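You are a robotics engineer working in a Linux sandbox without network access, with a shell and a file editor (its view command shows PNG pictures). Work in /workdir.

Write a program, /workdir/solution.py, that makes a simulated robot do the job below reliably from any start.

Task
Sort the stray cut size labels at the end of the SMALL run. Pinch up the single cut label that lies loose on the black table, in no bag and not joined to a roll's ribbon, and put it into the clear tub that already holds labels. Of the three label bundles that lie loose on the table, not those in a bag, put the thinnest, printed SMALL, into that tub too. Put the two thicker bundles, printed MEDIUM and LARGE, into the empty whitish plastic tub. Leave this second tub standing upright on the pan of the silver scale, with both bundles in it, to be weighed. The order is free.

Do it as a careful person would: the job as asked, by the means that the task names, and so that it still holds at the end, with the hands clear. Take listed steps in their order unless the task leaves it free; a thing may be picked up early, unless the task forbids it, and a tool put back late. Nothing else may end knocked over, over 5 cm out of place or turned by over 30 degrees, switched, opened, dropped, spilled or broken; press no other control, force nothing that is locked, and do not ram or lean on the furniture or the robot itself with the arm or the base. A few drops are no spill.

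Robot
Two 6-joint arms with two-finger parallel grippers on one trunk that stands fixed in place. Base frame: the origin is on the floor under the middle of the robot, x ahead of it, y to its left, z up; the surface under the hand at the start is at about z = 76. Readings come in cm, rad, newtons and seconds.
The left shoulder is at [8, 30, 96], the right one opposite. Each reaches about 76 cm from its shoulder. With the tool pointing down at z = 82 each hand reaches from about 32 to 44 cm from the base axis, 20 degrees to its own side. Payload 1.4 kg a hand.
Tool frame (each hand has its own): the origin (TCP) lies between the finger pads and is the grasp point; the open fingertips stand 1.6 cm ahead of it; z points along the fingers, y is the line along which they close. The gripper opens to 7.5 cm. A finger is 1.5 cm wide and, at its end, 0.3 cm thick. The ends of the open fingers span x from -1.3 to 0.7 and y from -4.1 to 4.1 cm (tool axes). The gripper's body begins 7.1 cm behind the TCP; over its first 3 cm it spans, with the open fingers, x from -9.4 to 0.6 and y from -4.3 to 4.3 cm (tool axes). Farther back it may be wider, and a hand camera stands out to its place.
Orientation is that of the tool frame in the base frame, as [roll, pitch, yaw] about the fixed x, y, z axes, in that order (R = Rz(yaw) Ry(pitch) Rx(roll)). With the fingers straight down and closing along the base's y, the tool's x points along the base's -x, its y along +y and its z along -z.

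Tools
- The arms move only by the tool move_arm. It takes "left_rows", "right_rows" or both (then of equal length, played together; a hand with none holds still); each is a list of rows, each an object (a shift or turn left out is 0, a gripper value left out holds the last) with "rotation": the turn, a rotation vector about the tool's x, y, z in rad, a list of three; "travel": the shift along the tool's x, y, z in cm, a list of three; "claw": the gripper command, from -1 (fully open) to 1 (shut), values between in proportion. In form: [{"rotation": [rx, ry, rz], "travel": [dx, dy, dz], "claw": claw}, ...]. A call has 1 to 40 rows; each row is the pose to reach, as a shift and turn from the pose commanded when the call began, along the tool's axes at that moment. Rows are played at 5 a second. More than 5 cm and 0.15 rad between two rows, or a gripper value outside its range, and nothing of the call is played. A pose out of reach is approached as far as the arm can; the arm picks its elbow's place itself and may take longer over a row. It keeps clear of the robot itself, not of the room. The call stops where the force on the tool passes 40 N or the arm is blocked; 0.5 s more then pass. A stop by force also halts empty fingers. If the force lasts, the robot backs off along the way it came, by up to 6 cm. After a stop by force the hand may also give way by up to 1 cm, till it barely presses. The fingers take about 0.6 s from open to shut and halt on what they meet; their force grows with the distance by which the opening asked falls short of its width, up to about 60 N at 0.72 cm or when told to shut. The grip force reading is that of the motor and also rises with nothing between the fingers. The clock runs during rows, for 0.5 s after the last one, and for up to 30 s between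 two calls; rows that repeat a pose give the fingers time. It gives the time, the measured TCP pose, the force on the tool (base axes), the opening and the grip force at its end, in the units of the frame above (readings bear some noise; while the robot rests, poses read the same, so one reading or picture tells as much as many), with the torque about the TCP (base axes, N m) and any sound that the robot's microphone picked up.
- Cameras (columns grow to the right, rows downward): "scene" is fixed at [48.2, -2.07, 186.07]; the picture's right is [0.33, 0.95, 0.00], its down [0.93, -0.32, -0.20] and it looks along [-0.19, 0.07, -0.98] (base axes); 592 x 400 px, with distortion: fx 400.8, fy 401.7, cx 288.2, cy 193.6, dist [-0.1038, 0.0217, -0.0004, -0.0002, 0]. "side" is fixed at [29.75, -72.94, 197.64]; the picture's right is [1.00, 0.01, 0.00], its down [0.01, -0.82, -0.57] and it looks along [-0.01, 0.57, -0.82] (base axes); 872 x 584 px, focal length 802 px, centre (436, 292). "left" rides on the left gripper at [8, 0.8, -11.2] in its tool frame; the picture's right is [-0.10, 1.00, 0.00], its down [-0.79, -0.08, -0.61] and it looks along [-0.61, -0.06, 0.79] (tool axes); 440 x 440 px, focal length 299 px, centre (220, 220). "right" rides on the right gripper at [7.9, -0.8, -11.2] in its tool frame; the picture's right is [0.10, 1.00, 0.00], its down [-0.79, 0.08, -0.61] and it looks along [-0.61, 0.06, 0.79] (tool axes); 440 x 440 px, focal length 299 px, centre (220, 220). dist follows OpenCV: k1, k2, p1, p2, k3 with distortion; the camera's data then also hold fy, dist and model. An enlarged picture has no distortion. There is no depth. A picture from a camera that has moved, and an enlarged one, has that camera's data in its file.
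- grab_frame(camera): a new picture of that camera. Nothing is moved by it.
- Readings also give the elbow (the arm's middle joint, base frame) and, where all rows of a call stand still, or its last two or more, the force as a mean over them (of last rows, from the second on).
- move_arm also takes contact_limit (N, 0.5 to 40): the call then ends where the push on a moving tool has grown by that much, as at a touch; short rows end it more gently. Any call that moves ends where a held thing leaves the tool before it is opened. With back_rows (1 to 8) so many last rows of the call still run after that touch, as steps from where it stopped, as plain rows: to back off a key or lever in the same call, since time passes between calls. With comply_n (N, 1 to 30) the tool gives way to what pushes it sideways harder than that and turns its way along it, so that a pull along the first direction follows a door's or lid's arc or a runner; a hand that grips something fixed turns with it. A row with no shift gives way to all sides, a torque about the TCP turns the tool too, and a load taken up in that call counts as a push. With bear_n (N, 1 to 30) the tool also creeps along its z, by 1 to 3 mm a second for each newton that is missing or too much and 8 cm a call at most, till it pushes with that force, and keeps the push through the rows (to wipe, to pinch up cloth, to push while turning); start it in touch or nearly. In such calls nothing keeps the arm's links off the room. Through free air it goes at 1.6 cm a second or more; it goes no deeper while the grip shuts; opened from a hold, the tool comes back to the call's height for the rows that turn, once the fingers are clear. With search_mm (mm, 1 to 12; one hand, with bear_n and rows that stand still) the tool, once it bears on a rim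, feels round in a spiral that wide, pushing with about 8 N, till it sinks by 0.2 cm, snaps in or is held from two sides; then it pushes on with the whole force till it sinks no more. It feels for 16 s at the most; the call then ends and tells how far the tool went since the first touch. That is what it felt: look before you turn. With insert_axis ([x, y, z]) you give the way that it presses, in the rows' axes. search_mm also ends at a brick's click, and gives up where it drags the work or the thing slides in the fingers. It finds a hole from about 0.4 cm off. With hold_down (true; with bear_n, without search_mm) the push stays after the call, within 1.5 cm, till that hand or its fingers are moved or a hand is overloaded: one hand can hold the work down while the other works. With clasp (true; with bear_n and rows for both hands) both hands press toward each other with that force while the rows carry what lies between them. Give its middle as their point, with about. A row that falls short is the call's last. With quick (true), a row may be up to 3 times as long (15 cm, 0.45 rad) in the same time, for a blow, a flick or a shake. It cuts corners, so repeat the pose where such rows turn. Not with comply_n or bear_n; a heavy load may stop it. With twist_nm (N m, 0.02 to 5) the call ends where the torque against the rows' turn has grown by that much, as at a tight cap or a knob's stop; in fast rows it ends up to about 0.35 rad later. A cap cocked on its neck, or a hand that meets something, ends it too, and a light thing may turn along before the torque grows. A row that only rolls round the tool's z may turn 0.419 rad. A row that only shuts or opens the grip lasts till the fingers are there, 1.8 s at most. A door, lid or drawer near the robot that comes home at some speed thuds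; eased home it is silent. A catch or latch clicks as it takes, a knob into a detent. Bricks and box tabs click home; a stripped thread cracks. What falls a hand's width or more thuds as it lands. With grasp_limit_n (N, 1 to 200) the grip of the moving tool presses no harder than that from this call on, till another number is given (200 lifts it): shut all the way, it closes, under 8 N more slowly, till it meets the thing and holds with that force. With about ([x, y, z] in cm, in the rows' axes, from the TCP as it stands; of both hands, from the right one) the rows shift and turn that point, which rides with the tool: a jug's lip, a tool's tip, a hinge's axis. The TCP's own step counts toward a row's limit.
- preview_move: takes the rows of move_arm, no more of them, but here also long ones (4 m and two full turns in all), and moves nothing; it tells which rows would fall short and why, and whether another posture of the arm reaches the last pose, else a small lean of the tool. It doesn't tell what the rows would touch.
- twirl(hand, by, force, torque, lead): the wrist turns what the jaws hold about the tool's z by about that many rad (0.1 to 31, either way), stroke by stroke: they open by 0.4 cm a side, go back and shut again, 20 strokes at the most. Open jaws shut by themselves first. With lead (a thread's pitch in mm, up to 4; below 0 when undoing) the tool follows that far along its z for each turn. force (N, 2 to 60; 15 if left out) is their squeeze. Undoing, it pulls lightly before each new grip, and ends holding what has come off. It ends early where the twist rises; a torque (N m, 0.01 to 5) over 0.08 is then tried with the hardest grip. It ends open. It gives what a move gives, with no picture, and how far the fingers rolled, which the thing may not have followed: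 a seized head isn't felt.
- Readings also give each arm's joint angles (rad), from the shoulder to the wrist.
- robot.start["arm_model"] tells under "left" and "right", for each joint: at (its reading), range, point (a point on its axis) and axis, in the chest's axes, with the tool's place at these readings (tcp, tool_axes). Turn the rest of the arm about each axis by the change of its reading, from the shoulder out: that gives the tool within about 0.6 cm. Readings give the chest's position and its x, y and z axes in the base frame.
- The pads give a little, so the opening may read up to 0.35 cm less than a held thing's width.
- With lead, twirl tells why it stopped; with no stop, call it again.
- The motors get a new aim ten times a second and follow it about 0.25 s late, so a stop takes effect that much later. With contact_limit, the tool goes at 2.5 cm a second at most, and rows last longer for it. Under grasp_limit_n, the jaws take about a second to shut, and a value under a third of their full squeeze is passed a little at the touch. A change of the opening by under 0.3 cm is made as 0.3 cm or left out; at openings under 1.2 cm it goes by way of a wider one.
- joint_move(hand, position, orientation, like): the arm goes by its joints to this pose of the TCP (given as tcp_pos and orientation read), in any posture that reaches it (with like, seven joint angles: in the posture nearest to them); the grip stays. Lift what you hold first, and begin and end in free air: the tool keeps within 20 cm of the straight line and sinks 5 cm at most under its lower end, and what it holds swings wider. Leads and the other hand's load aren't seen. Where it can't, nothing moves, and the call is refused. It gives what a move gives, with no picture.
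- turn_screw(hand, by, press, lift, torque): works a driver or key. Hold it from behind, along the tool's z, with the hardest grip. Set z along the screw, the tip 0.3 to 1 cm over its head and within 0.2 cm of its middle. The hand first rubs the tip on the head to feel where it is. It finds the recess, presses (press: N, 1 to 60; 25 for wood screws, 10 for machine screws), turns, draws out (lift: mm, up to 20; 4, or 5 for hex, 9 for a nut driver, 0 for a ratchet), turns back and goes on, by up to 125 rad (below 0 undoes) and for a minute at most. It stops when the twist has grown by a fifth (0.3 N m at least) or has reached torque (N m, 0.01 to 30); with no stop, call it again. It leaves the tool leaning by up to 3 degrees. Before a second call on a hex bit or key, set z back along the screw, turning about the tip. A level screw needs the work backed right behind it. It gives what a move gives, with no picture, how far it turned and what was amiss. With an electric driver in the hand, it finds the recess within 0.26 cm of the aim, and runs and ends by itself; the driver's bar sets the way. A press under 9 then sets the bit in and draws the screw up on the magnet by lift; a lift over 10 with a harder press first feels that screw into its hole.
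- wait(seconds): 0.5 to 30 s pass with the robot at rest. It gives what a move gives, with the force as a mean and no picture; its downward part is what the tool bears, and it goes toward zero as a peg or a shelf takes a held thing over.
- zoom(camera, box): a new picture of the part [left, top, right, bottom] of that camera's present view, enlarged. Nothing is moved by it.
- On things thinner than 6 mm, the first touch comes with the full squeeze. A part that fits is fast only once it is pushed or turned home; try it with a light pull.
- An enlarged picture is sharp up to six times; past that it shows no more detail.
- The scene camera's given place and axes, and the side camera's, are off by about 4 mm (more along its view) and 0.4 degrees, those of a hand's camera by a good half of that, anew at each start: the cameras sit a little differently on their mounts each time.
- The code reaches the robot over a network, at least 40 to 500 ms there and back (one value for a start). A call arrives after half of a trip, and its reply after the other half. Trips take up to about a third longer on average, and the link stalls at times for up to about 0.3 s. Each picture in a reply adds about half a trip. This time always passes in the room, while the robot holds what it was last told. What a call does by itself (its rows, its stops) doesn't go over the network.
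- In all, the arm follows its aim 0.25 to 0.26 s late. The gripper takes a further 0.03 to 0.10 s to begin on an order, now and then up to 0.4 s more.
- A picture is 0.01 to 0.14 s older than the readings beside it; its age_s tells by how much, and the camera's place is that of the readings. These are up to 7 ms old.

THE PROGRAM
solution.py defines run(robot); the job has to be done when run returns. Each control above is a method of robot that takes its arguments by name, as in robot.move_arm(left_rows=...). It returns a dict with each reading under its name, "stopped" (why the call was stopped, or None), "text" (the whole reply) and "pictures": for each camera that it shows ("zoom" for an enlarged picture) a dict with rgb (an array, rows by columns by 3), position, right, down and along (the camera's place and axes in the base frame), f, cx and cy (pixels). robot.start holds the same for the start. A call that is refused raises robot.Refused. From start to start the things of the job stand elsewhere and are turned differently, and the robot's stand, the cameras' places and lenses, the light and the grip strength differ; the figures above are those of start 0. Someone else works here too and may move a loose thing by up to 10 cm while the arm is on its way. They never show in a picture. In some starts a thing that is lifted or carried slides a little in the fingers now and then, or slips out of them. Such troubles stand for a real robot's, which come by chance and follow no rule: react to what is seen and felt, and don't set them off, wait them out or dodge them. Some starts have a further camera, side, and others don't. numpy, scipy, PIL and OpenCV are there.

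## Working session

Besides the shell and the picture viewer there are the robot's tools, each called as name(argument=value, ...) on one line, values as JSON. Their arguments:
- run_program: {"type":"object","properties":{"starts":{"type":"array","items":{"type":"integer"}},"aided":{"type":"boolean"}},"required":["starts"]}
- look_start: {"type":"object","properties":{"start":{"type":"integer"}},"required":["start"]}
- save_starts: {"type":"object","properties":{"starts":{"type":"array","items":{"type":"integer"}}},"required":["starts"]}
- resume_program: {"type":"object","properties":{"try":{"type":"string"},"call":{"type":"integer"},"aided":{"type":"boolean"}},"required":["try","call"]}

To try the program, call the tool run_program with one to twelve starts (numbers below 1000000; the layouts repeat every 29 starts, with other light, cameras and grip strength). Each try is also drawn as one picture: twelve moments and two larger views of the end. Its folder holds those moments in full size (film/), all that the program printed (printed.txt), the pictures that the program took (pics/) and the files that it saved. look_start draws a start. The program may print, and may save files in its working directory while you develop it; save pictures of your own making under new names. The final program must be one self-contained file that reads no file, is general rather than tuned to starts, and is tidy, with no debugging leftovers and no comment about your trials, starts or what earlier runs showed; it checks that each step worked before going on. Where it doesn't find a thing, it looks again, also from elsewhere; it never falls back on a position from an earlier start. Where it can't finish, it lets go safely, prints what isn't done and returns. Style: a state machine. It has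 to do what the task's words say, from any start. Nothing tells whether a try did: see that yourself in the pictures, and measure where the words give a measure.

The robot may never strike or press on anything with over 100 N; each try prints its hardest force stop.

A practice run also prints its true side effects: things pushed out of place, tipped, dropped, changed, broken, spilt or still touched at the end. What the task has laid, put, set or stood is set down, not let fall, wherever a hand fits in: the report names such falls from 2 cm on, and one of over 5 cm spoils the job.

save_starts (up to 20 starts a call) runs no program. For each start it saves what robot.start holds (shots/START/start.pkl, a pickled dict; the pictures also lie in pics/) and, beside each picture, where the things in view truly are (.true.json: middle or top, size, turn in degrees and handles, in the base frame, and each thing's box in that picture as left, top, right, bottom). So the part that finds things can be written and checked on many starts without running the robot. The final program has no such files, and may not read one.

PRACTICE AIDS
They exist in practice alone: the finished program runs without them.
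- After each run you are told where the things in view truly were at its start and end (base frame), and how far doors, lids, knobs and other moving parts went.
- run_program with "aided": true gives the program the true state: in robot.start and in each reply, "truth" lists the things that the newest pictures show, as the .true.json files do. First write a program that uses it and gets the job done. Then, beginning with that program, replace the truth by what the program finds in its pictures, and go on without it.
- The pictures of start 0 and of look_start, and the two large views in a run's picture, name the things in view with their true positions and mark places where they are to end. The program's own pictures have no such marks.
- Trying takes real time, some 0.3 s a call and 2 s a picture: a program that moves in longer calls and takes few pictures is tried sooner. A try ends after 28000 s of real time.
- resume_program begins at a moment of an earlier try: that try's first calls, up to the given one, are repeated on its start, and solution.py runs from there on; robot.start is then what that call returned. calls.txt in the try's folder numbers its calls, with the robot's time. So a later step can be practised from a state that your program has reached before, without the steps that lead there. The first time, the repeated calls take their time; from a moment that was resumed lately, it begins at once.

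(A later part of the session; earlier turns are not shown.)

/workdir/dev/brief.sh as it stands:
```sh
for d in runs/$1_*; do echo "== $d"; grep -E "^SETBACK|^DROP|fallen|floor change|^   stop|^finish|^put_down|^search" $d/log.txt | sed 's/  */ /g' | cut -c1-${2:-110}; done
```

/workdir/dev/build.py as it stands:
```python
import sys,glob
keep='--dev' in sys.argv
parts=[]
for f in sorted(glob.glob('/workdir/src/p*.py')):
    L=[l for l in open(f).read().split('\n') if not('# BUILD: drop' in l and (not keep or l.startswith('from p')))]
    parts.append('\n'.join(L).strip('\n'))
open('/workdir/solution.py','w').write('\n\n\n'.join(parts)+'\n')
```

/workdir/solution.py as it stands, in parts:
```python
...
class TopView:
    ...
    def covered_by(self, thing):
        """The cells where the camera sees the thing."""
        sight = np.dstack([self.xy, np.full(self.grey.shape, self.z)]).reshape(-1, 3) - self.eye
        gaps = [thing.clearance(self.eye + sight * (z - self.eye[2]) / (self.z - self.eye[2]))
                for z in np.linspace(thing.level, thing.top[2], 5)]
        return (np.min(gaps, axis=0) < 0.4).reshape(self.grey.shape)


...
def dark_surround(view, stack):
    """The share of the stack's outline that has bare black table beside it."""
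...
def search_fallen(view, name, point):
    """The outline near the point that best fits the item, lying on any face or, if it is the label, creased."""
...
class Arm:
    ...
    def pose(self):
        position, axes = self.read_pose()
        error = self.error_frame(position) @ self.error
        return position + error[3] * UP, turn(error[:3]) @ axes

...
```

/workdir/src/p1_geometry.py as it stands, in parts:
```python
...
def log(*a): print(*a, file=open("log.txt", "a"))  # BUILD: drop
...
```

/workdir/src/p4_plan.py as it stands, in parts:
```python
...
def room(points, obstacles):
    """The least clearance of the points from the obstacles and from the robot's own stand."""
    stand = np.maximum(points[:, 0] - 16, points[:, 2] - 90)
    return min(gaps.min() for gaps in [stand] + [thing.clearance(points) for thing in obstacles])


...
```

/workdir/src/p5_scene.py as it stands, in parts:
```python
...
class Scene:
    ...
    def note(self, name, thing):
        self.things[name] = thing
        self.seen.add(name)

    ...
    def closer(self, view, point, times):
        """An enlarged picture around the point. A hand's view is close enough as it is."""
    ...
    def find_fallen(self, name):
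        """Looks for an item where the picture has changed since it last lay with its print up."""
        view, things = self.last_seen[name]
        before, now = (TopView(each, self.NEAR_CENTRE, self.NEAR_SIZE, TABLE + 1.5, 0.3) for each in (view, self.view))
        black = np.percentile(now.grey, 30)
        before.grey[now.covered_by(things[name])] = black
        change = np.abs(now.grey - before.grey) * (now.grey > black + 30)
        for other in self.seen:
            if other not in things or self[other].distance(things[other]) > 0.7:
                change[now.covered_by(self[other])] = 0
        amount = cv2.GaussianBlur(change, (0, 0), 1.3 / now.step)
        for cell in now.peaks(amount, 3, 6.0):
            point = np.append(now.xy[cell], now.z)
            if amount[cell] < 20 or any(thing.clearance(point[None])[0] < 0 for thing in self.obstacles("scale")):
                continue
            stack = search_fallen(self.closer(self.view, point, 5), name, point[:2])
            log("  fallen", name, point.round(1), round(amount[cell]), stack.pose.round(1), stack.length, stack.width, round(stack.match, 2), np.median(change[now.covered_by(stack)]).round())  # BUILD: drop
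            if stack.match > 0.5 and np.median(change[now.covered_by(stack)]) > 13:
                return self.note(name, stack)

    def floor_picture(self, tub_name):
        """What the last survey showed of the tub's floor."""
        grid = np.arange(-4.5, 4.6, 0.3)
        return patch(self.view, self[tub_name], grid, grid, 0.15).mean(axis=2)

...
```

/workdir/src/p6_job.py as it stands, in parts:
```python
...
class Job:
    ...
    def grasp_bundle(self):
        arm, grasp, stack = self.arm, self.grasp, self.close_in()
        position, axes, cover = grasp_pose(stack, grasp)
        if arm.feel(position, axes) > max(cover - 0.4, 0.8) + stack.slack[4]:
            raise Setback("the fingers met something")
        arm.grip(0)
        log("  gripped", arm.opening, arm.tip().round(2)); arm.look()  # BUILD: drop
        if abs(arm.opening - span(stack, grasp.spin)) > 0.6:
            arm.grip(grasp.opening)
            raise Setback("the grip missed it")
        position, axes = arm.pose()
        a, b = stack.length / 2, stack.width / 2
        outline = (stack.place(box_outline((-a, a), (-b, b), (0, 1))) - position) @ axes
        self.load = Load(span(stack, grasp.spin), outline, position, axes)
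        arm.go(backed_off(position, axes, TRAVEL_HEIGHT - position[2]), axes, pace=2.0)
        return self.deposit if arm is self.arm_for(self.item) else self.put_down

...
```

View /workdir/runs/026_start101/film.png

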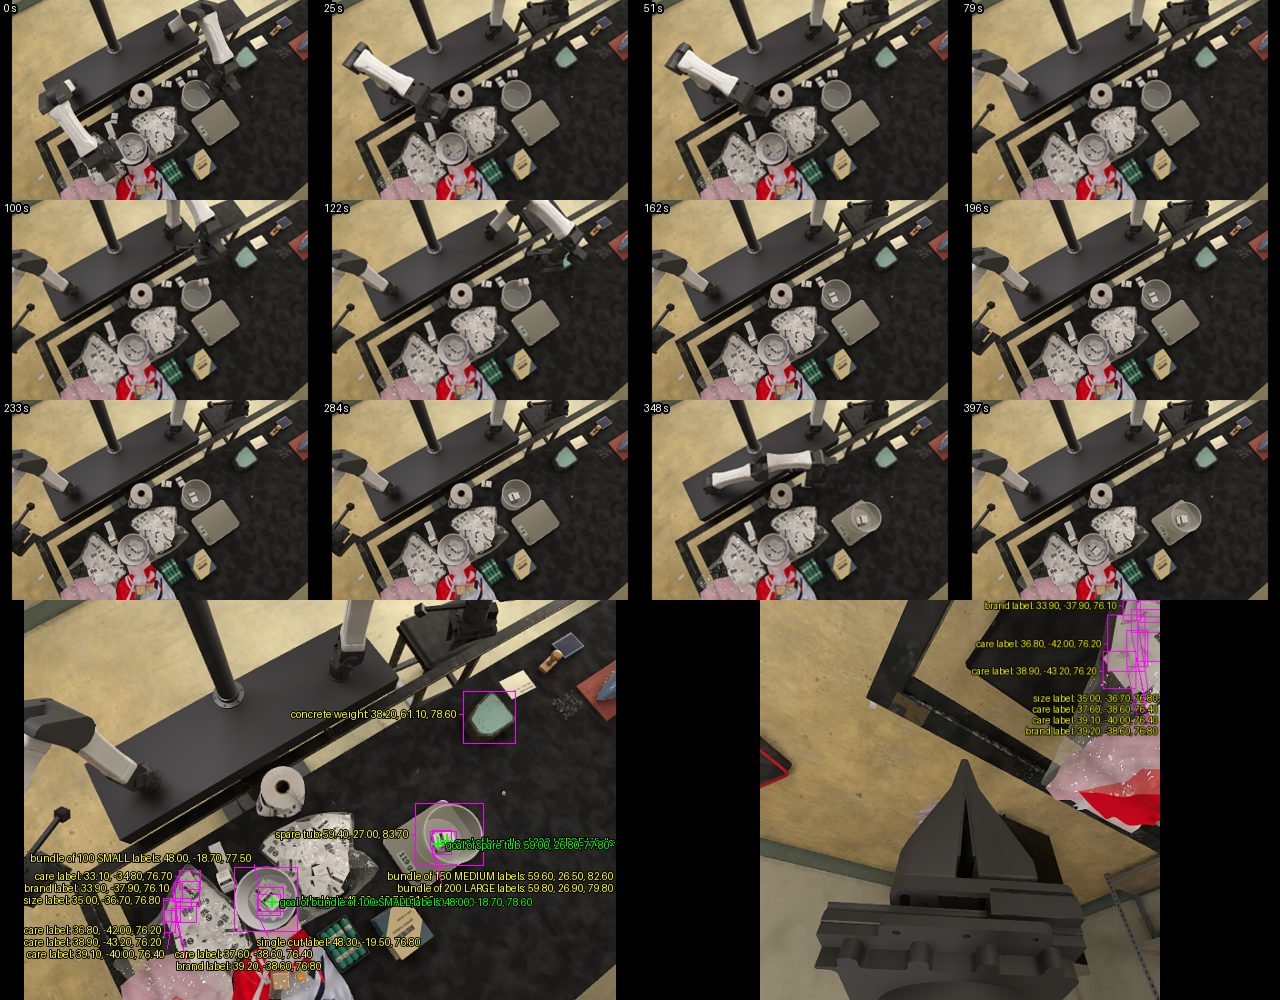

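```bash
cd /workdir; grep -vE "^  (tub|scale|stack)" runs/026_start101/log.txt | cut -c1-170 | sed -n '30,140p'
```

```text
  sight Stack [35.33, 24.18, 4.38] n 2 s 0.06 [ 1.1 -1.4] 0.32 [29.2 29.6 80.4]
SETBACK LARGE the item is not where it was
recover LARGE 97.3 8
survey LARGE 100.4 8
  fallen LARGE [36.  34.8 77.5] 113 [36.1 32.9  1.2  3.2 76. ] 5.6 3.5 0.7 34.0
choose LARGE 103.2 12
prepare LARGE 103.2 12
  grasp 2.34 [ 0.   -0.17  0.    0.    6.4 ] left
  sight Tub [41.6, 21.79, -0.0] n 1 s 0.90 [ 1.  -1.6] 0.25 [36.9 22.9 95.2]
grasp_bundle LARGE 115.7 13
  sight Stack [37.32, 31.95, 1.16] n 2 s 1.00 [ 1.7 -1.8] -0.06 [37.5 35.4 94.6]
  sight Stack [37.03, 32.06, 1.15] n 1 s 1.00 [ 1.5 -1.8] -0.28 [37.8 33.2 84.1]
  sight Stack [36.98, 32.17, 1.15] n 1 s 1.00 [ 1.4 -1.8] -0.29 [37.2 32.5 80.4]
  gripped 3.43 [36.9  31.92 77.12]
deposit LARGE 133.5 13
  entry [-1.3  0.3 -7.4] [ 0.33 -0.08 -0.94] fall 1.65
  sight Tub [41.63, 21.8, -0.0] n 2 s 0.83 [ 1.2 -1.8] 0.14 [36.9 23.  95.2]
  sight Tub [41.7, 22.0, 0.0] n 1 s 0.91 [ 1.5 -1.5] 0.21 [41.  22.  92.2]
   feel [ 0.48 -0.06  0.45] [1.2, -1.3, 3.8] [0.208, 0.255, 0.0, 1.96, 0.585, 1.541, -0.014] 
  sight Tub [41.73, 22.13, 0.0] n 2 s 0.87 [ 1.5 -1.5] 0.28 [41.2 22.1 85.8]
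  down 0.14 [41.13 22.24 78.91] [-3.3, 0.5, 1.6] 3.42
  empty? 0.0
verify LARGE 155.2 14
  floor change 61
choose LARGE 161.6 15
prepare SMALL 161.6 15
  grasp 1.27 [3.14 0.17 0.12 0.   6.4 ] right
grasp_bundle SMALL 161.6 15
  sight Stack [25.41, 17.08, 4.06] n 2 s 0.99 [-5.5 -0.3] 0.49 [25.5 10.5 95. ]
  sight Stack [25.39, 17.44, 4.06] n 1 s 0.97 [-6.  -0.4] 0.18 [25.2 15.8 81.8]
  sight Stack [25.49, 17.31, 4.06] n 1 s 1.00 [-6.  -0.4] -0.2 [25.5 17.2 78.5]
   feel [0.15 0.26 1.17] [-2.7, -4.3, 2.9] [1.117, 0.97, 0.0, 1.148, 0.717, 1.438, 0.215] 
   feel [0.08 0.29 1.14] [-0.5, -1.5, 6.1] [1.121, 0.974, 0.0, 1.143, 0.723, 1.438, 0.215] 
SETBACK SMALL the fingers met something
recover SMALL 185.4 16
survey SMALL 189.9 16
choose SMALL 195.7 17
prepare SMALL 195.7 17
  grasp 1.22 [3.14 0.17 0.12 0.   6.4 ] right
  sight Tub [48.53, -17.67, -0.0] n 70 s 0.73 [-1.2  2.5] -0.37 [ 43.7 -20.5  95. ]
grasp_bundle SMALL 202.5 19
  sight Stack [25.06, 17.65, 4.05] n 2 s 0.98 [-3.1  0.6] -0.09 [25.4 10.7 94.4]
  sight Stack [25.25, 17.37, 4.05] n 1 s 1.00 [-3.6  0.5] -0.12 [25.  16.3 82.1]
  sight Stack [25.36, 17.28, 4.05] n 1 s 1.00 [-3.9  0.5] -0.24 [25.2 17.2 78.5]
   feel [-0.18 -0.01  0.87] [-4.3, -9.3, 4.2] [1.133, 0.997, 0.0, 1.101, 0.778, 1.471, 0.22] 
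   feel [ 0.04 -0.08  0.83] [-3.7, -6.7, 7.2] [1.129, 0.997, 0.0, 1.101, 0.777, 1.47, 0.22] 
SETBACK SMALL the fingers met something
recover SMALL 222.2 19
survey SMALL 226.5 19
choose SMALL 232.4 20
prepare MEDIUM 232.4 21
  grasp 0.16 [1.57 0.17 0.24 0.   7.3 ] left
grasp_bundle MEDIUM 232.4 21
  sight Stack [29.67, 21.36, 3.05] n 1 s 1.00 [ 0.8 -1.2] 0.11 [24.8 25.3 94.7]
  sight Stack [29.85, 21.62, 3.04] n 1 s 1.00 [ 0.5 -1.5] 0.1 [28.6 22.2 82.7]
  sight Stack [29.89, 21.73, 3.05] n 1 s 1.00 [ 0.7 -1.8] 0.12 [29.6 21.8 78.8]
  gripped 5.75 [29.83 21.73 76.92]
deposit MEDIUM 255.6 21
  entry [-0.7  0.2 -5.1] [ 0.29 -0.06 -0.96] fall 0.81
  sight Tub [41.41, 22.09, -0.0] n 2 s 0.72 [ 0.9 -2.4] 0.13 [36.4 23.1 95.1]
  sight Tub [41.45, 22.35, -0.0] n 2 s 0.83 [ 1.4 -2. ] 0.19 [41.2 22.2 91.7]
   feel [ 0.62 -0.06  0.6 ] [-0.2, -1.3, 2.1] [0.199, 0.314, 0.0, 1.866, 0.681, 1.543, -0.009] 
  sight Tub [41.36, 22.35, -0.0] n 2 s 0.83 [ 1.6 -1.8] 0.23 [41.4 22.5 85.6]
  down 0.1 [41.4  22.31 81.34] [3.5, -1.4, 2.9] 5.68
  empty? 0.0
verify MEDIUM 277.8 22
  floor change 65
choose MEDIUM 284.0 23
prepare spare tub 284.0 23
  grasp 0 None left
lift_tub spare tub 284.0 23
  carry [4.19 1.   0.31 0.  ]
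  sight Tub [41.36, 22.03, -0.0] n 1 s 0.89 [ 1.4 -0.9] 0.24 [37.1 24.4 95.2]
  sight Tub [41.94, 22.02, 0.0] n 2 s 0.71 [ 0.9 -2. ] 0.5 [38.4 15.8 90.6]
  sight Tub [42.0, 22.23, 0.0] n 2 s 0.61 [ 0.8 -1.8] 0.51 [39.3 15.5 89. ]
   feel [0.38 0.02 0.45] [-0.2, -0.4, 1.5] [0.412, 0.293, 0.0, 1.953, 0.586, 1.578, -0.113] 
  rim gripped 0.39 [39.26 15.98 84.86]
stand_tub spare tub 305.9 23
   feel [-0.19  0.13 -0.5 ] [-13.1, 1.8, -4.3] [0.178, 0.892, 0.0, 0.908, 1.059, 1.496, -0.337] 
   feel [ 0.05  0.13 -0.37] [-11.1, 1.7, -3.3] [0.18, 0.899, 0.0, 0.892, 1.063, 1.503, -0.335] 
  set 0.44 [13.2, -2.7, 1.1]
survey spare tub 322.1 24
choose spare tub 329.5 25
prepare SMALL 329.5 25
  grasp 1.85 [3.14 0.   0.   0.   6.4 ] right
  sight Tub [48.62, -17.74, -0.0] n 73 s 0.79 [-1.5  2.2] -0.42 [ 43.8 -20.6  94.9]
grasp_bundle SMALL 335.9 26
  sight Stack [25.22, 17.6, 4.05] n 2 s 1.00 [-2.9  0.2] -0.19 [26.  15.2 94.7]
  sight Stack [25.35, 17.19, 4.04] n 1 s 1.00 [-3.2  0.1] -0.2 [25.3 17.8 82.1]
  sight Stack [25.55, 16.98, 4.04] n 1 s 1.00 [-3.4  0.1] -0.16 [25.3 17.4 78.8]
   stop right [25.6 17.8 79.7] [0.0, 1.6, 1.1] 6.44 stopped in row 2 (right hand): the force on the tool changed by as much as was asked; the commanded pose now lies on t
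   feel [-0.01  0.68  3.73] [0.0, 1.6, 1.1] [1.154, 1.211, 0.0, 0.583, 1.203, 1.546, 0.258] 
   stop right [25.4 17.2 76.9] [2.7, 8.4, 2.2] 6.44 stopped in row 4 (right hand): the force on the tool changed by as much as was asked; the commanded pose now lies on t
   feel [-0.19  0.09  0.96] [2.7, 8.4, 2.2] [1.15, 1.258, 0.0, 0.599, 1.18, 1.541, 0.257] 
   stop right [25.5 17.2 76.9] [3.6, 8.2, 0.9] 6.44 stopped in row 2 (right hand): the force on the tool changed by as much as was asked; the commanded pose now lies on t
   feel [-0.1   0.13  0.97] [3.6, 8.2, 0.9] [1.15, 1.271, 0.0, 0.574, 1.192, 1.543, 0.257] 
  gripped 3.42 [25.32 17.26 76.89]
deposit SMALL 363.0 27
  entry [-1.3 -0.3 -7.4] [ 0.33  0.09 -0.94] fall 1.4
  sight Tub [48.25, -18.08, -0.0] n 2 s 0.64 [-3.5  4.8] 0.22 [ 43.4 -20.   94.7]
  sight Tub [48.39, -18.03, -0.0] n 2 s 0.76 [-3.8  4.4] -0.03 [ 47.7 -18.1  91.5]
  sight Tub [48.49, -18.06, -0.0] n 2 s 0.78 [-2.8  3.3] 0.1 [ 48.3 -18.   86.3]
   feel [-0.06  0.05 -0.32] [-4.8, -0.5, 0.8] [0.26, 0.478, 0.0, 1.754, 0.497, 1.536, 0.016] 
   feel [-0.05  0.02 -0.27] [3.2, 1.2, -0.6] [0.264, 0.476, 0.0, 1.754, 0.499, 1.545, 0.017] 
   feel [0.25 0.04 0.68] [-0.8, 0.1, 2.0] [0.262, 0.559, 0.0, 1.829, 0.328, 1.545, 0.012] 
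   feel [0.42 0.06 0.36] [0.3, 0.3, 3.8] [0.262, 0.564, 0.0, 1.838, 0.302, 1.543, 0.009] 
   feel [0.5  0.14 0.28] [-1.1, -1.5, 1.0] [0.262, 0.564, 0.0, 1.841, 0.293, 1.541, 0.01] 
  down 0.59 [ 48.54 -18.04  79.3 ] [-1.1, -1.5, 1.0] 3.38
  empty? 0.0
verify SMALL 389.5 28
  floor change 42
```

```bash
cd /workdir; for d in runs/026_* runs/022_*; do echo "== $d"; grep -E "^  bear" $d/log.txt | head -1 | cut -c1-80; awk '/^grasp_bundle SMALL/{f=1} /^(deposit|recover|put_down)/{f=0} f' $d/log.txt | grep -E "feel|gripped|SETBACK" | cut -c1-62 | tr '\n' '|' | sed 's/  */ /g'; echo; done
```

```text
== runs/026_start100
  bear [-0.58  0.52 -0.34] [-2.1, 1.0, 17.7]
 feel [-0.02 0.22 0.37] [-2.4, -2.9, 2.3] [0.986, 1.1, 0.0| feel [0.02 0.21 0.36] [3.1, 4.7, 4.5] [0.984, 1.096, 0.0, 0| gripped 3.42 [29.28 11.57 76.2 ]|
== runs/026_start101
  bear [-0.88  0.11  0.19] [-3.4, 0.3, 16.6]
 feel [0.15 0.26 1.17] [-2.7, -4.3, 2.9] [1.117, 0.97, 0.0, | feel [0.08 0.29 1.14] [-0.5, -1.5, 6.1] [1.121, 0.974, 0.0,|SETBACK SMALL the fingers met something| feel [-0.18 -0.01 0.87] [-4.3, -9.3, 4.2] [1.133, 0.997, 0| feel [ 0.04 -0.08 0.83] [-3.7, -6.7, 7.2] [1.129, 0.997, 0|SETBACK SMALL the fingers met something| feel [-0.01 0.68 3.73] [0.0, 1.6, 1.1] [1.154, 1.211, 0.0| feel [-0.19 0.09 0.96] [2.7, 8.4, 2.2] [1.15, 1.258, 0.0,| feel [-0.1 0.13 0.97] [3.6, 8.2, 0.9] [1.15, 1.271, 0.0,| gripped 3.42 [25.32 17.26 76.89]|
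== runs/026_start102
  bear [-0.61  0.32 -0.02] [-3.7, 0.4, 17.7]
 feel [-0.33 -0.21 0.42] [-2.1, -2.5, 4.1] [1.026, 1.079, 0| feel [-0.27 -0.18 0.39] [-1.7, -2.9, 5.3] [1.023, 1.084, 0| gripped 3.39 [31.63 12.51 76.48]|
== runs/026_start103
  bear [-0.87 -0.06 -0.15] [-3.3, 1.7, 19.0]
 gripped 3.42 [3.385e+01 2.000e-02 7.615e+01]|
== runs/026_start104
  bear [-0.76 -0.03 -0.74] [-3.3, 0.1, 19.1]
SETBACK SMALL the item is not where it was| feel [0.19 0.07 3.52] [0.7, -0.5, 2.4] [1.19, 0.642, 0.0, 1| feel [0.19 0.07 3.52] [0.4, -0.5, 2.7] [1.19, 0.642, 0.0, 1|SETBACK SMALL the fingers met something| gripped 3.42 [26.24 8.84 76.04]|
== runs/026_start105
  bear [-0.82  0.04 -0.32] [-3.3, 0.8, 16.5]
 gripped 3.42 [34.21 10.87 76.27]|
== runs/026_start106
  bear [-0.8  -0.04  0.08] [-4.3, 0.7, 17.1]
 feel [ 0.13 -0.02 0.51] [1.8, 2.8, 3.6] [1.061, 0.953, 0.0| feel [0.05 0. 0.46] [2.0, 2.7, 5.5] [1.065, 0.953, 0.0, 1| gripped 5.52 [32.31 8.81 76.39]| feel [-0.44 -0.19 0.42] [-5.9, -2.9, 8.9] [0.222, 0.346, 0| feel [-0.41 -0.18 0.38] [-6.0, -4.0, 14.1] [0.22, 0.351, 0| gripped 3.4 [ 36.57 -23.02 76.54]|
== runs/026_start107
  bear [-0.79 -0.06  0.17] [-2.7, 1.5, 17.5]
 feel [0.01 0.1 0.73] [-2.3, -4.2, 4.3] [0.955, 1.051, 0.0,| feel [0.12 0.02 0.72] [5.8, 7.7, 5.7] [0.953, 1.042, 0.0, 1| gripped 3.41 [32.83 6.98 76.58]|
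== runs/022_start40
  bear [-0.76  0.02 -0.77] [-5.4, -0.6, 17.7]
 feel [0.15 0.49 1.16] [-1.3, -3.8, 1.1] [1.094, 1.117, 0.0,| gripped 3.4 [32.18 11.86 76.1 ]|
== runs/022_start41
  bear [-0.81  0.07 -0.18] [-3.1, 0.5, 17.8]
 gripped 3.41 [31.13 5.97 76.35]|
== runs/022_start42
  bear [-0.7   0.07 -0.39] [-3.5, 0.6, 17.7]
 feel [-0.02 0.08 0.38] [-3.3, -6.2, 2.9] [1.166, 0.902, 0| feel [-0.02 0.1 0.37] [-2.7, -4.9, 4.3] [1.164, 0.906, 0| gripped 3.42 [28.29 12.01 76.22]|
== runs/022_start43
  bear [-0.61  0.48 -0.36] [-2.3, -1.4, 16.9]
 gripped 3.42 [25.41 17.17 76.39]|
== runs/022_start44
  bear [-0.76 -0.12 -0.24] [-4.6, 0.3, 19.4]
 feel [0.06 0.48 0.93] [1.3, 4.4, 1.3] [1.028, 1.079, 0.0, 0| gripped 3.41 [31.91 12.42 76.3 ]|
== runs/022_start45
  bear [-0.82 -0.05  0.32] [-3.0, 2.7, 17.9]
 feel [-0.21 -0.28 0.62] [-2.2, -2.0, 5.1] [0.798, 0.785, 0| feel [-0.25 -0.18 0.59] [-4.2, -4.1, 5.8] [0.796, 0.785, 0| gripped 3.4 [33.95 -0.19 76.63]|
== runs/022_start46
  bear [-0.85  0.02 -0.11] [-5.7, 0.6, 17.6]
SETBACK SMALL the item is not where it was|SETBACK SMALL the item is not where it was|SETBACK SMALL the item is not where it was|SETBACK SMALL the item is not where it was|SETBACK SMALL the item is not where it was|SETBACK SMALL the item is not where it was|
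== runs/022_start49
  bear [-0.84 -0.03 -0.21] [-4.3, 1.2, 18.5]
 feel [ 0.15 -0.01 0.39] [-0.4, 1.3, 4.6] [0.944, 1.042, 0.| feel [0.1 0.04 0.38] [1.5, 4.4, 4.2] [0.946, 1.042, 0.0, 1| gripped 3.46 [33.23 6.63 76.25]|
```

```bash
cd /workdir; grep -vE "^  (tub|scale|stack)" runs/026_start104/log.txt | cut -c1-150 | awk '/^prepare LARGE/{f=1} f' | head -90
```

```text
prepare LARGE 70.7 8
  grasp 2.72 [3.14 0.17 0.   0.   6.4 ] left
  sight Tub [40.98, 15.77, -0.0] n 2 s 0.92 [-0.6 -0.3] 0.11 [36.1 16.8 94.8]
grasp_bundle LARGE 77.9 8
  sight Stack [28.83, 24.84, 4.34] n 2 s 0.89 [-0.7 -0.2] 0.17 [27.3 20.6 94.6]
  sight Stack [28.81, 24.83, 4.35] n 1 s 0.97 [-0.8 -0.2] 0.26 [28.5 24.1 84.2]
  sight Stack [36.44, 18.79, 3.84] n 2 s 0.08 [-0.8 -0.1] 0.24 [28.7 24.4 80.3]
SETBACK LARGE the item is not where it was
recover LARGE 87.1 8
survey LARGE 89.6 8
choose LARGE 92.6 10
prepare LARGE 92.6 11
  grasp 2.31 [ 3.14 -0.17  0.    0.    6.4 ] left
  sight Tub [40.98, 15.8, -0.0] n 2 s 0.92 [-0.7 -0.2] 0.1 [35.9 16.5 95.2]
grasp_bundle LARGE 99.9 11
  sight Stack [36.82, 26.47, 4.38] n 2 s 1.00 [-0.7 -0.3] 0.17 [37.5 27.9 94.5]
  sight Stack [36.91, 26.26, 4.38] n 1 s 1.00 [-0.9 -0.2] 0.24 [37.4 27.7 84.2]
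  sight Stack [36.98, 26.3, 4.38] n 1 s 1.00 [-1.  -0.1] 0.24 [37.  26.7 80.3]
  gripped 3.42 [36.89 26.1  77.25]
deposit LARGE 115.5 11
  entry [-1.2  0.5 -7.4] [ 0.31 -0.14 -0.94] fall 1.51
  sight Tub [40.93, 15.8, -0.0] n 2 s 0.84 [-0.4  0. ] 0.06 [36.4 16.9 95.2]
  sight Tub [41.01, 15.9, -0.0] n 2 s 0.84 [-0.4 -0.1] 0.07 [40.2 15.9 92.5]
  sight Tub [40.92, 15.84, -0.0] n 2 s 0.77 [ 0.2 -0.3] 0.02 [40.9 15.9 86.3]
  down 0.21 [40.41 16.2  78.88] [0.1, 0.2, 2.4] 3.42
  empty? 0.0
verify LARGE 133.7 12
  floor change 63
choose LARGE 139.8 13
prepare SMALL 139.8 14
  grasp 2.01 [3.14 0.   0.   0.   6.4 ] right
grasp_bundle SMALL 139.8 14
  sight Stack [26.44, 9.98, -0.11] n 2 s 1.00 [-3.4  1.5] -0.93 [26.6  5.9 94.3]
SETBACK SMALL the item is not where it was
recover SMALL 153.9 14
survey SMALL 153.9 14
choose SMALL 164.1 15
prepare SMALL 164.1 15
  grasp 1.71 [3.14 0.   0.   0.   6.4 ] right
  sight Tub [47.34, -24.26, -0.0] n 68 s 0.84 [-1.7  5.9] -1.23 [ 42.5 -26.2  95. ]
grasp_bundle SMALL 169.6 17
  sight Stack [26.3, 9.39, -0.11] n 2 s 1.00 [-5.4  2.2] -1.06 [27.   5.3 94.3]
  sight Stack [25.72, 9.36, -0.11] n 1 s 1.00 [-5.5  1.9] -0.95 [26.1  9.6 82.7]
  sight Stack [25.65, 9.34, -0.11] n 1 s 0.97 [-5.6  1.9] -0.96 [25.8  9.4 79.4]
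   feel [0.19 0.07 3.52] [0.7, -0.5, 2.4] [1.19, 0.642, 0.0, 1.635, 0.761, 1.562, -1.85] 
   feel [0.19 0.07 3.52] [0.4, -0.5, 2.7] [1.19, 0.642, 0.0, 1.635, 0.761, 1.562, -1.85] 
SETBACK SMALL the fingers met something
recover SMALL 187.8 17
survey SMALL 191.1 17
choose SMALL 200.9 19
prepare MEDIUM 200.9 19
  grasp 0.86 [4.71 0.   0.   0.   7.3 ] left
grasp_bundle MEDIUM 200.9 19
  sight Stack [27.22, 15.97, 5.92] n 2 s 1.00 [ 0.2 -0.4] 0.08 [26.4 15.1 94.3]
  sight Stack [27.1, 15.78, 5.92] n 1 s 1.00 [ 0.2 -0.4] 0.09 [27.4 15.6 83.4]
  sight Stack [27.0, 15.65, 5.91] n 1 s 0.95 [ 0.2 -0.4] 0.1 [27.2 15.8 79.6]
  gripped 5.51 [27.   15.78 76.25]
deposit MEDIUM 221.8 20
  entry [ 0.1 -0.  -5.6] [ 0.36 -0.16 -0.92] fall 1.02
  sight Tub [40.71, 16.28, -0.0] n 2 s 0.79 [-0.7 -0.3] 0.06 [36.1 16.5 95.3]
  sight Tub [40.69, 16.18, -0.0] n 2 s 0.71 [-0.6 -0.3] 0.08 [41.3 16.  90.7]
   feel [ 0.5  -0.01  0.62] [0.6, 0.0, 1.8] [0.375, 0.276, 0.0, 1.932, 0.529, 1.56, -0.037] 
  sight Tub [40.56, 16.01, 0.0] n 2 s 0.88 [-0.7 -0.3] 0.14 [41.7 15.8 85.9]
  down 0.09 [41.52 15.56 80.86] [0.4, 0.5, 1.2] 5.51
  empty? 0.0
verify MEDIUM 240.3 20
  floor change 59
choose MEDIUM 246.3 22
prepare spare tub 246.3 22
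  grasp 0 None left
lift_tub spare tub 246.3 22
  carry [4.19 1.   0.31 0.  ]
  sight Tub [40.56, 16.05, -0.0] n 2 s 0.85 [-0.6 -0.2] 0.12 [36.2 17.3 94.8]
  sight Tub [40.67, 15.94, -0.0] n 2 s 0.74 [-0.8  0.1] 0.1 [37.9  9.6 90.7]
  sight Tub [40.83, 15.91, 0.0] n 2 s 0.73 [-1.1  0.1] 0.2 [37.9  9.6 88.8]
  rim gripped 0.34 [38.18  9.56 85.26]
stand_tub spare tub 265.5 23
   feel [-0.12  0.02 -0.34] [1.3, -0.9, 0.1] [0.302, 0.93, 0.0, 0.808, 1.1, 1.576, -0.23] 
   stop left [56.  15.3 88.3] [1.2, -0.2, 0.2] 0.34 stopped in row 2 (left hand): the force on the tool changed by as much as was asked; the commanded
   feel [-0.29 -0.11 -0.3 ] [1.2, -0.2, 0.2] [0.304, 0.932, 0.0, 0.801, 1.11, 1.571, -0.23] 
  set 0.29 [10.2, -3.0, 4.8]
survey spare tub 278.2 23
choose spare tub 283.9 24
prepare SMALL 283.9 24
  grasp 2.43 [ 0.   -0.17  0.    0.    6.4 ] right
  sight Tub [47.29, -24.23, -0.0] n 68 s 0.84 [-1.8  5.9] -1.3 [ 42.3 -25.9  94.9]
grasp_bundle SMALL 289.6 26
  sight Stack [26.91, 8.33, -0.1] n 2 s 1.00 [-5.7  2.7] -0.92 [30.2  5.5 94.3]
  sight Stack [26.54, 8.77, -0.1] n 1 s 1.00 [-5.8  2.2] -0.63 [27.8  8.4 82.7]
  sight Stack [26.45, 8.91, -0.1] n 1 s 1.00 [-5.9  1.9] -0.51 [26.8  8.8 78.8]
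```

```bash
cd /workdir; sed -i 's/if arm.feel(position, axes) > max(cover - 0.4, 0.8) + stack.slack\[4\]:/if arm.feel(position, axes) > max(cover - 0.4, 1.25) + stack.slack[4]:/' src/p6_job.py; sed -i 's/stand = np.maximum(points\[:, 0\] - 16,/stand = np.maximum(points[:, 0] - 17,/' src/p4_plan.py
for s in 52 54 56; do echo "=== $s"; awk '/^prepare label/{n++; if(n>1) f=1} /^(survey|verify)/{f=0} f' runs/025_start$s/log.txt | sed 's/  */ /g; s/ label tub.*//; s/100 SMALL.*//' | cut -c1-150 | head -48; done; cat dev/rep.py; cat dev/mont.py
```

```text
=== 52
prepare label 219.4 28
 grasp 0.63 [1.57 0.14 0. 0. 7. ] right
 T single cu[143.2,-47.4,0.8]
 sight Tub [52.15, -19.16, 0.0] n 71 s 0.67 [-2. -0.1] -0.36 [ 48.6 -20.4 95.2]
pinch_label label 230.3 29
 T single cu[143.2,-47.4,0.8]
 sight Stack [43.92, 3.44, 0.3] n 2 s 0.68 [-1.8 -0.9] -0.37 [44.8 -0.1 94.7]
 T single cu[143.2,-47.4,0.8]
 sight Stack [43.3, 3.76, 0.13] n 2 s 0.53 [-1.8 -1. ] -0.33 [43.8 2.7 81.6]
 T single cu[143.2,-47.4,0.8]
 sight Stack [43.13, 4.3, 0.21] n 2 s 0.53 [-1.8 -1. ] -0.36 [43.4 3.5 77.9]
 bear [0.93 0.61 0.79] [-2.7, -3.0, 16.0]
 pinched 0.19 [43.9 5.4 77.6]
 T single cu[143.2,-47.4,0.8]
deposit label 267.8 30
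 entry [-0.8 -0.2 -7.4] [ 0.33 0.08 -0.94] fall 1.64
 T single cu[143.2,-47.4,0.8]
 sight Tub [52.34, -21.92, 0.0] n 2 s 0.72 [-0.7 0.4] -0.26 [ 48.6 -19.1 94.8]
 T single cu[143.2,-47.4,0.8]
 sight Tub [53.08, -22.89, 0.0] n 2 s 0.59 [-0.5 0.6] -0.21 [ 52.4 -22.2 92. ]
 feel [0.51 0.23 1.21] [-0.7, 1.7, 3.8] [0.147, 0.63, 0.0, 1.367, 0.759, 1.536, -0.075] 
 T single cu[143.2,-47.4,0.8]
 sight Tub [53.32, -23.01, 0.0] n 2 s 0.63 [-2. -0.1] -0.51 [ 53.5 -22.8 86. ]
 feel [0.07 0.09 0.29] [-1.7, 1.2, 4.4] [0.131, 0.668, 0.0, 1.386, 0.731, 1.504, -0.08] 
 feel [0.28 0.98 2.28] [-3.7, 3.0, 12.1] [0.131, 0.707, 0.0, 1.47, 0.588, 1.454, -0.072] 
 down 2.49 [ 53.62 -21.95 81.31] [-3.7, 3.0, 12.1] 0.22
 T single cu[143.2,-47.4,0.8]
 empty? 0.19
 T single cu[143.2,-47.4,0.8]
SETBACK label it is still between the fingers
recover label 297.6 31
 T single cu[143.2,-47.4,0.8]
 tub [ 55.6 -24.8 87.8] 0.79 0.68 6.6
 stack SMALL [39.9 9.4] m 0.93 0.93 s 0.94 SMALL [0.87 0.27 0.32] red 0.37 dark 1.00
deposit label 303.7 33
 entry [-0.8 -0.1 -7.4] [ 0.34 0.04 -0.94] fall 1.64
 T single cu[143.2,-47.4,0.8]
 sight Tub [54.98, -24.63, 0.0] n 2 s 0.66 [0.2 0.6] -0.34 [ 51.3 -25.7 95.2]
 T single cu[143.2,-47.4,0.8]
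 sight Tub [54.95, -24.45, 0.0] n 2 s 0.60 [0.3 0.7] -0.32 [ 54.8 -24.5 92.1]
 T single cu[143.2,-47.4,0.8]
 sight Tub [54.9, -24.53, 0.0] n 2 s 0.66 [0.1 0.9] -0.3 [ 55.4 -24.5 86.2]
 feel [-0.08 -0.05 -0.27] [2.1, 0.6, 1.5] [0.115, 0.721, 0.0, 1.332, 0.73, 1.583, 0.005] 
 feel [-0.05 0. -0.31] [-1.4, -0.8, 0.2] [0.115, 0.719, 0.0, 1.333, 0.724, 1.581, 0.005] 
 feel [0.29 0.05 0.76] [0.4, 0.6, 2.2] [0.113, 0.777, 0.0, 1.419, 0.569, 1.576, 0.007] 
 down 0.17 [ 55.07 -24.48 79.07] [-3.6, -1.1, 1.5] 0.19
 T single cu[143.2,-47.4,0.8]
 empty? 0.0
=== 54
prepare label 230.4 21
 grasp 0.36 [1.57 0. 0. 0. 7. ] right
pinch_label label 230.4 21
 T single cu[-7.2,-139.1,0.6]
 sight Stack [36.64, 3.83, 0.21] n 2 s 0.55 [-0.5 1.6] -0.03 [38. 2.5 94.9]
 T single cu[-7.2,-139.1,0.6]
 sight Stack [36.49, 4.03, 0.2] n 2 s 0.48 [-0.5 1.6] -0.01 [37.1 4. 81.7]
 T single cu[-7.2,-139.1,0.6]
 sight Stack [36.12, 3.8, 0.25] n 2 s 0.53 [-0.6 1.6] -0.02 [36.8 4.7 79.1]
 stop right [37. 5.2 79.6] [1.0, 0.3, 3.8] 7.01 stopped in row 3 (right hand): the arm was blocked (hand on something outside); the commanded pose is 
SETBACK label the right arm stopped in row 3 (right hand): the arm was blocked (hand on something outside); the commanded pose is now the measured one
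recover label 255.5 21
prepare label 382.9 33
SETBACK label no hand can get at it
recover label 382.9 33
prepare label 387.9 36
SETBACK label no hand can get at it
recover label 387.9 36
prepare label 393.0 38
SETBACK label no hand can get at it
recover label 393.0 38
prepare label 398.1 41
SETBACK label no hand can get at it
recover label 398.1 41
prepare label 403.4 44
SETBACK label no hand can get at it
recover label 403.4 44
=== 56
prepare label 50.5 8
 grasp 1.68 [-1.57 0.14 0. 0. 7. ] right
 T single cu[30.3,-22.8,76.5]
 sight Tub [47.95, -18.88, -0.0] n 76 s 0.74 [-1.8 -1.4] -0.02 [ 43.3 -21.1 95.1]
pinch_label label 58.7 9
 T single cu[30.3,-22.8,76.5]
 sight Stack [28.98, -23.87, 2.5] n 2 s 0.46 [-1.8 -1.4] -0.02 [ 28.7 -25.1 94.4]
 T single cu[30.3,-22.8,76.5]
 sight Stack [28.81, -24.16, 3.0] n 2 s 0.52 [-1.8 -1.4] 0.01 [ 28.4 -24.6 81.9]
 T single cu[30.3,-22.8,76.5]
 sight Stack [31.04, -24.51, 2.96] n 2 s 0.80 [-1.8 -1.4] 0.0 [ 28.9 -24.3 78.1]
SETBACK label the item is not where it was
recover label 68.0 9
prepare label 76.7 12
 grasp 1.08 [-1.57 0.14 0. 0. 7. ] right
 T single cu[30.3,-22.8,76.5]
 sight Tub [47.97, -18.95, -0.0] n 76 s 0.76 [-2. -1.3] 0.0 [ 43.4 -21.2 95.2]
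pinch_label label 84.8 14
 T single cu[30.3,-22.8,76.5]
 sight Stack [29.59, -23.02, 2.35] n 2 s 0.48 [-2. -1.3] 0.02 [ 28.7 -25. 94.4]
 T single cu[30.3,-22.8,76.5]
 sight Stack [31.66, -24.22, 2.28] n 2 s 0.44 [-2. -1.4] 0.02 [ 29. -23.6 81.9]
SETBACK label the item is not where it was
recover label 91.8 14
prepare label 98.9 17
 grasp 0.48 [-1.57 0.14 0. 0. 7. ] right
 T single cu[30.3,-22.8,76.5]
 sight Tub [47.99, -18.94, 0.0] n 76 s 0.75 [-1.9 -1.3] 0.02 [ 43.2 -20.9 95. ]
pinch_label label 107.1 19
 T single cu[30.3,-22.8,76.5]
 sight Stack [32.07, -24.09, 2.27] n 2 s 0.46 [-2. -1.2] 0.01 [ 28.9 -25.1 94.5]
 T single cu[30.3,-22.8,76.5]
 sight Stack [31.78, -24.35, 2.27] n 2 s 0.42 [-2. -1.3] 0.02 [ 31.3 -24.5 82. ]
SETBACK label the item is not where it was
recover label 114.1 19
prepare label 120.8 22
 grasp -0.12 [-1.57 0.14 0. 0. 7. ] right
 T single cu[30.3,-22.8,76.5]
 sight Tub [47.99, -18.97, 0.0] n 76 s 0.74 [-2. -1.4] -0.01 [ 43.2 -21. 95. ]
pinch_label label 129.1 24
 T single cu[30.3,-22.8,76.5]
 sight Stack [29.99, -22.74, 2.32] n 2 s 0.46 [-2.1 -1.3] 0.01 [ 28.7 -25.2 94.3]
 T single cu[30.3,-22.8,76.5]
 sight Stack [31.67, -24.18, 2.28] n 2 s 0.44 [-1.9 -1.5] 0.01 [ 29.4 -23.1 81.9]
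SETBACK label the item is not where it was
recover label 136.3 24
prepare label 143.3 27
 grasp -0.72 [-1.57 0.14 0. 0. 7. ] right
import sys,json,pickle,glob,os; sys.path.insert(0,'/workdir'); sys.path.insert(0,'/workdir/dev')
from solution import *
from mont import mont
def pic(f):
    d=json.load(open(f[:-4]+'.json')); d['rgb']=cv2.imread(f)[:,:,::-1].copy(); return d
_S=pickle.load(open('/workdir/shots/0/start.pkl','rb'))
def hview(f,opening=7.5):
    h='left' if 'left' in f else 'right'; d=pic(f); c0=_S['pictures'][h]
    p0=np.array(_S[h+'_tcp_pos']); R0=Rotation.from_euler('xyz',_S[h+'_orientation']).as_matrix()
    C0=np.array([c0['right'],c0['down'],c0['along']]).T; C=np.array([d['right'],d['down'],d['along']]).T
    R=C@C0.T@R0; p=np.array(d['position'])-R@R0.T@(np.array(c0['position'])-p0)
    return View(d,h,(p,R),opening)
def overlay(v,t,k=2):
    im=cv2.resize(v.rgb[:,:,::-1].astype(np.uint8),None,fx=k,fy=k,interpolation=cv2.INTER_CUBIC)
    e=t.edges(v.position); px=v.project(t.place(e[:,:3]))
    for q in px: cv2.circle(im,tuple(np.round((q+0.5)*k-0.5).astype(int).clip(-999,9999).tolist()),1,(0,0,255),-1)
    return im
import sys,cv2,numpy as np
def mont(ims,cols,out,labels=None):
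    h=max(i.shape[0] for i in ims); w=max(i.shape[1] for i in ims)
    rows=(len(ims)+cols-1)//cols
    M=np.zeros((rows*h,cols*w,3),np.uint8)
    for k,i in enumerate(ims):
        i=i.copy()
        if i.ndim==2: i=cv2.cvtColor(i,cv2.COLOR_GRAY2BGR)
        if labels: cv2.putText(i,str(labels[k]),(4,16),0,0.55,(0,255,255),2)
        M[k//cols*h:k//cols*h+i.shape[0],k%cols*w:k%cols*w+i.shape[1]]=i
    cv2.imwrite(out,M)
if __name__=='__main__':
    cam=sys.argv[1]; cols=int(sys.argv[2]); ss=[int(x) for x in sys.argv[3:]]
    mont([cv2.imread(f'shots/{s}/pics/000_{cam}.png') for s in ss],cols,'v/m.png',ss)
```

```bash
cd /workdir; for s in 51 52 54 57 56; do echo "=== $s"; awk '/^pinch_label/{n++; if(n==1) f=1} /^choose/{f=0} f' runs/025_start$s/log.txt | sed 's/  */ /g; s/ label tub.*//; s/100 SMALL.*//' | grep -vE "sight|stack|tub \[" | cut -c1-130 | tail -9; done; ls runs/025_start52/pics | head -30
```

```text
=== 51
DROP label 0.28
SETBACK label provoked drop
recover label 41.8 4
verify label 43.4 4
 T single cu[38.7,-13.1,77.6]
 fallen label [45.9 -2.4 77.5] 51 [44. -1.8 0.2 0.4 76. ] 4.4 3.5 0.48 24.0
 fallen label [42.3 2.4 77.5] 26 [42.3 3.8 0.8 0.4 76. ] 5.0 3.5 0.24 0.0
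 fallen label [ 39.6 -13.2 77.5] 26 [ 40.9 -13.5 2.5 0.4 76. ] 3.0 3.5 0.5 11.0
 floor change 4
=== 52
 pinched 0.15 [ 31.4 -19.6 77.6]
 T single cu[32.0,-19.9,78.3]
deposit label 44.4 4
DROP label 0.11
SETBACK label provoked drop
recover label 50.4 4
verify label 52.0 4
 T single cu[-64.4,164.2,187.6]
 floor change 4
=== 54
 pinched 0.14 [ 26.4 -19.8 78.7]
 T single cu[26.8,-20.1,79.0]
deposit label 43.9 4
DROP label 0.32
SETBACK label provoked drop
recover label 49.8 4
verify label 51.2 4
 T single cu[76.3,-146.8,128.9]
 floor change 1
=== 57
 pinched 0.14 [ 31.4 -24.4 78.1]
 T single cu[32.0,-25.0,78.8]
deposit label 45.6 4
DROP label 0.31
SETBACK label provoked drop
recover label 53.1 4
verify label 55.0 4
 T single cu[30.7,246.6,242.0]
 floor change 1
=== 56
 T single cu[26.4,-20.0,78.8]
deposit label 39.8 4
DROP label 0.09
SETBACK label provoked drop
recover label 45.0 4
verify label 46.4 4
 T single cu[30.3,-22.8,76.5]
 fallen label [ 30. -22.8 77.5] 49 [ 29.9 -23.2 2.4 0.4 76. ] 3.0 3.5 0.68 26.0
 floor change 1
000_left.json
000_left.png
000_right.json
000_right.png
000_scene.json
000_scene.png
000_side.json
000_side.png
006_scene.json
006_scene.png
007_zoom.json
007_zoom.png
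008_zoom.json
008_zoom.png
009_zoom.json
009_zoom.png
010_zoom.json
010_zoom.png
011_zoom.json
011_zoom.png
012_zoom.json
012_zoom.png
013_zoom.json
013_zoom.png
016_right.json
016_right.png
020_right.json
020_right.png
022_right.json
022_right.png
```

```bash
cd /workdir; awk '/^deposit (label|SMALL)/{f=1} /^choose/{f=0} f' runs/026_start107/log.txt | grep -vE "stack" | sed 's/  */ /g' | cut -c1-130; for d in runs/026_*; do grep -E "^  down|^  set" $d/log.txt | sed 's/  */ /g' | awk '{printf "%s | ", $0}' | sed -E 's/\[[ 0-9.e+-]+\]//g' | cut -c1-220; echo; done
```

```text
deposit label 36.3 5
 entry [-0.8 -0.1 -7.4] [ 0.34 0.05 -0.94] fall 1.64
 sight Tub [52.43, -24.38, 0.0] n 2 s 0.67 [-2. 0.8] 0.34 [ 47.2 -24.3 95.4]
 sight Tub [52.46, -24.13, 0.0] n 2 s 0.76 [-2.1 0.9] 0.36 [ 52.7 -24.4 92.1]
 sight Tub [52.44, -23.85, 0.0] n 2 s 0.66 [-1.8 1. ] 0.47 [ 52.7 -24.2 86.4]
 down 0.17 [ 52.46 -23.68 78.99] [-1.9, -0.6, 1.9] 0.14
 empty? 0.0
verify label 56.6 6
 tub [ 52.3 -23.4 87.8] 0.86 0.78 10.6
 floor change 38
deposit SMALL 137.5 12
 entry [-1.3 -0.2 -7.4] [ 0.34 0.05 -0.94] fall 1.99
 sight Tub [53.14, -23.85, 0.0] n 2 s 0.61 [-1.8 0.7] 0.38 [ 47.8 -23.9 95.3]
 sight Tub [53.17, -23.69, 0.0] n 2 s 0.71 [-1.9 0.9] 0.39 [ 52.8 -23.7 91.4]
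 sight Tub [53.16, -23.62, 0.0] n 2 s 0.75 [-1.8 0.9] 0.45 [ 53. -23.8 86.1]
 feel [ 0.18 -0.05 0.19] [0.3, 0.6, 1.5] [0.122, 0.635, 0.0, 1.491, 0.639, 1.538, -0.007] 
 down 0.17 [ 52.63 -23.75 79.15] [0.3, 0.7, 0.9] 3.41
 empty? 0.0
verify SMALL 157.8 12
 floor change 42
 down 0.34  [-0.2, -0.6, 2.5] 0.15 |  down 0.11  [0.0, 0.3, 1.4] 3.42 |  down 0.17  [-0.9, 1.0, 1.0] 5.52 |  set 0.34 [1.0, -1.4, 1.8] |  down 0.04  [2.6, 0.8, 1.2] 3.42 | 

 down 0.2  [-0.1, 0.9, 1.4] 0.14 |  down 0.14  [-3.3, 0.5, 1.6] 3.42 |  down 0.1  [3.5, -1.4, 2.9] 5.68 |  set 0.44 [13.2, -2.7, 1.1] |  down 0.59  [-1.1, -1.5, 1.0] 3.38 | 

 down 0.18  [1.5, 0.8, 2.0] 0.14 |  down 0.04  [-0.1, 0.1, 1.0] 3.42 |  down 0.11  [-0.5, -0.9, 0.8] 3.39 |  down 0.07  [-0.2, 1.2, 1.1] 3.45 |  set 0.31 [-0.5, 0.0, 3.2] | 

 down 0.12  [0.5, -0.5, 1.6] 0.14 |  down 0.09  [0.3, -0.7, 2.2] 3.38 |  down 0.17  [0.5, 0.7, 2.0] 3.42 |  down 0.26  [0.1, -0.2, 2.0] 3.42 |  set 0.39 [10.4, -2.0, 2.3] | 

 down 0.2  [-2.1, -1.4, 0.2] 0.19 |  down 0.21  [0.1, 0.2, 2.4] 3.42 |  down 0.09  [0.4, 0.5, 1.2] 5.51 |  set 0.29 [10.2, -3.0, 4.8] |  down 0.13  [1.3, -0.3, 2.1] 3.42 | 

 down 0.13  [2.4, 0.1, 0.5] 0.16 |  down 0.09  [0.1, 0.0, 3.2] 3.42 |  down 0.22  [-3.3, -0.4, 2.9] 3.42 |  down 0.09  [0.6, 0.0, 0.3] 3.46 |  set 0.44 [11.0, -1.7, 0.6] | 

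 down 0.14  [-1.5, -0.5, 1.0] 0.14 |  down 0.11  [0.1, 1.2, 2.1] 3.4 |  down 0.18  [0.7, -0.6, 1.8] 3.4 |  down 0.13  [1.4, -0.6, 2.2] 5.52 |  set 0.33 [-1.2, -0.4, 0.9] | 

 down 0.17  [-1.9, -0.6, 1.9] 0.14 |  down 0.18  [0.2, 0.2, 1.5] 3.43 |  down 0.17  [0.3, 0.7, 0.9] 3.41 |  down 0.19  [0.3, 0.4, 1.6] 3.46 |  set 0.36 [-1.2, 1.0, 1.6] | 
```

```bash
cd /workdir; python3 - <<'E'
p='src/p1_geometry.py'; s=open(p).read()
doc='''"""Sorts the stray size labels: the loose label and the SMALL bundle go into the label tub, the MEDIUM and LARGE
bundles into the spare tub, and that tub onto the scale.

The scene camera finds the things; the hand cameras then guide each grasp and measure the error of the arms' readings.
The class Job is the state machine. Lengths are in cm, angles in rad, forces in N.
"""

'''
if not s.startswith('"""'): s=doc+s
open(p,'w').write(s)
p='src/p5_scene.py'; s=open(p).read()
old=s[s.index("            stack = search_fallen(self.closer("):s.index("    def floor_picture")]
new='''            close = self.closer(self.view, point, 5)
            stack = search_fallen(close, name, point[:2])
            log("  fallen", name, point.round(1), round(amount[cell]), stack.pose.round(1), stack.length, stack.width, round(stack.match, 2), np.median(change[now.covered_by(stack)]).round(), dark_surround(close, stack))  # BUILD: drop
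            if name == "label" and dark_surround(close, stack) < 0.5:
                continue
            if stack.match > 0.5 and np.median(change[now.covered_by(stack)]) > 13:
                return self.note(name, stack)

'''
s=s.replace(old,new)
open(p,'w').write(s)
E
python3 dev/build.py; python3 -m pyflakes solution.py 2>&1 | head; python3 dev/build.py --dev; python3 -c "import solution"
```

```text
python3.13: No module named pyflakes
```

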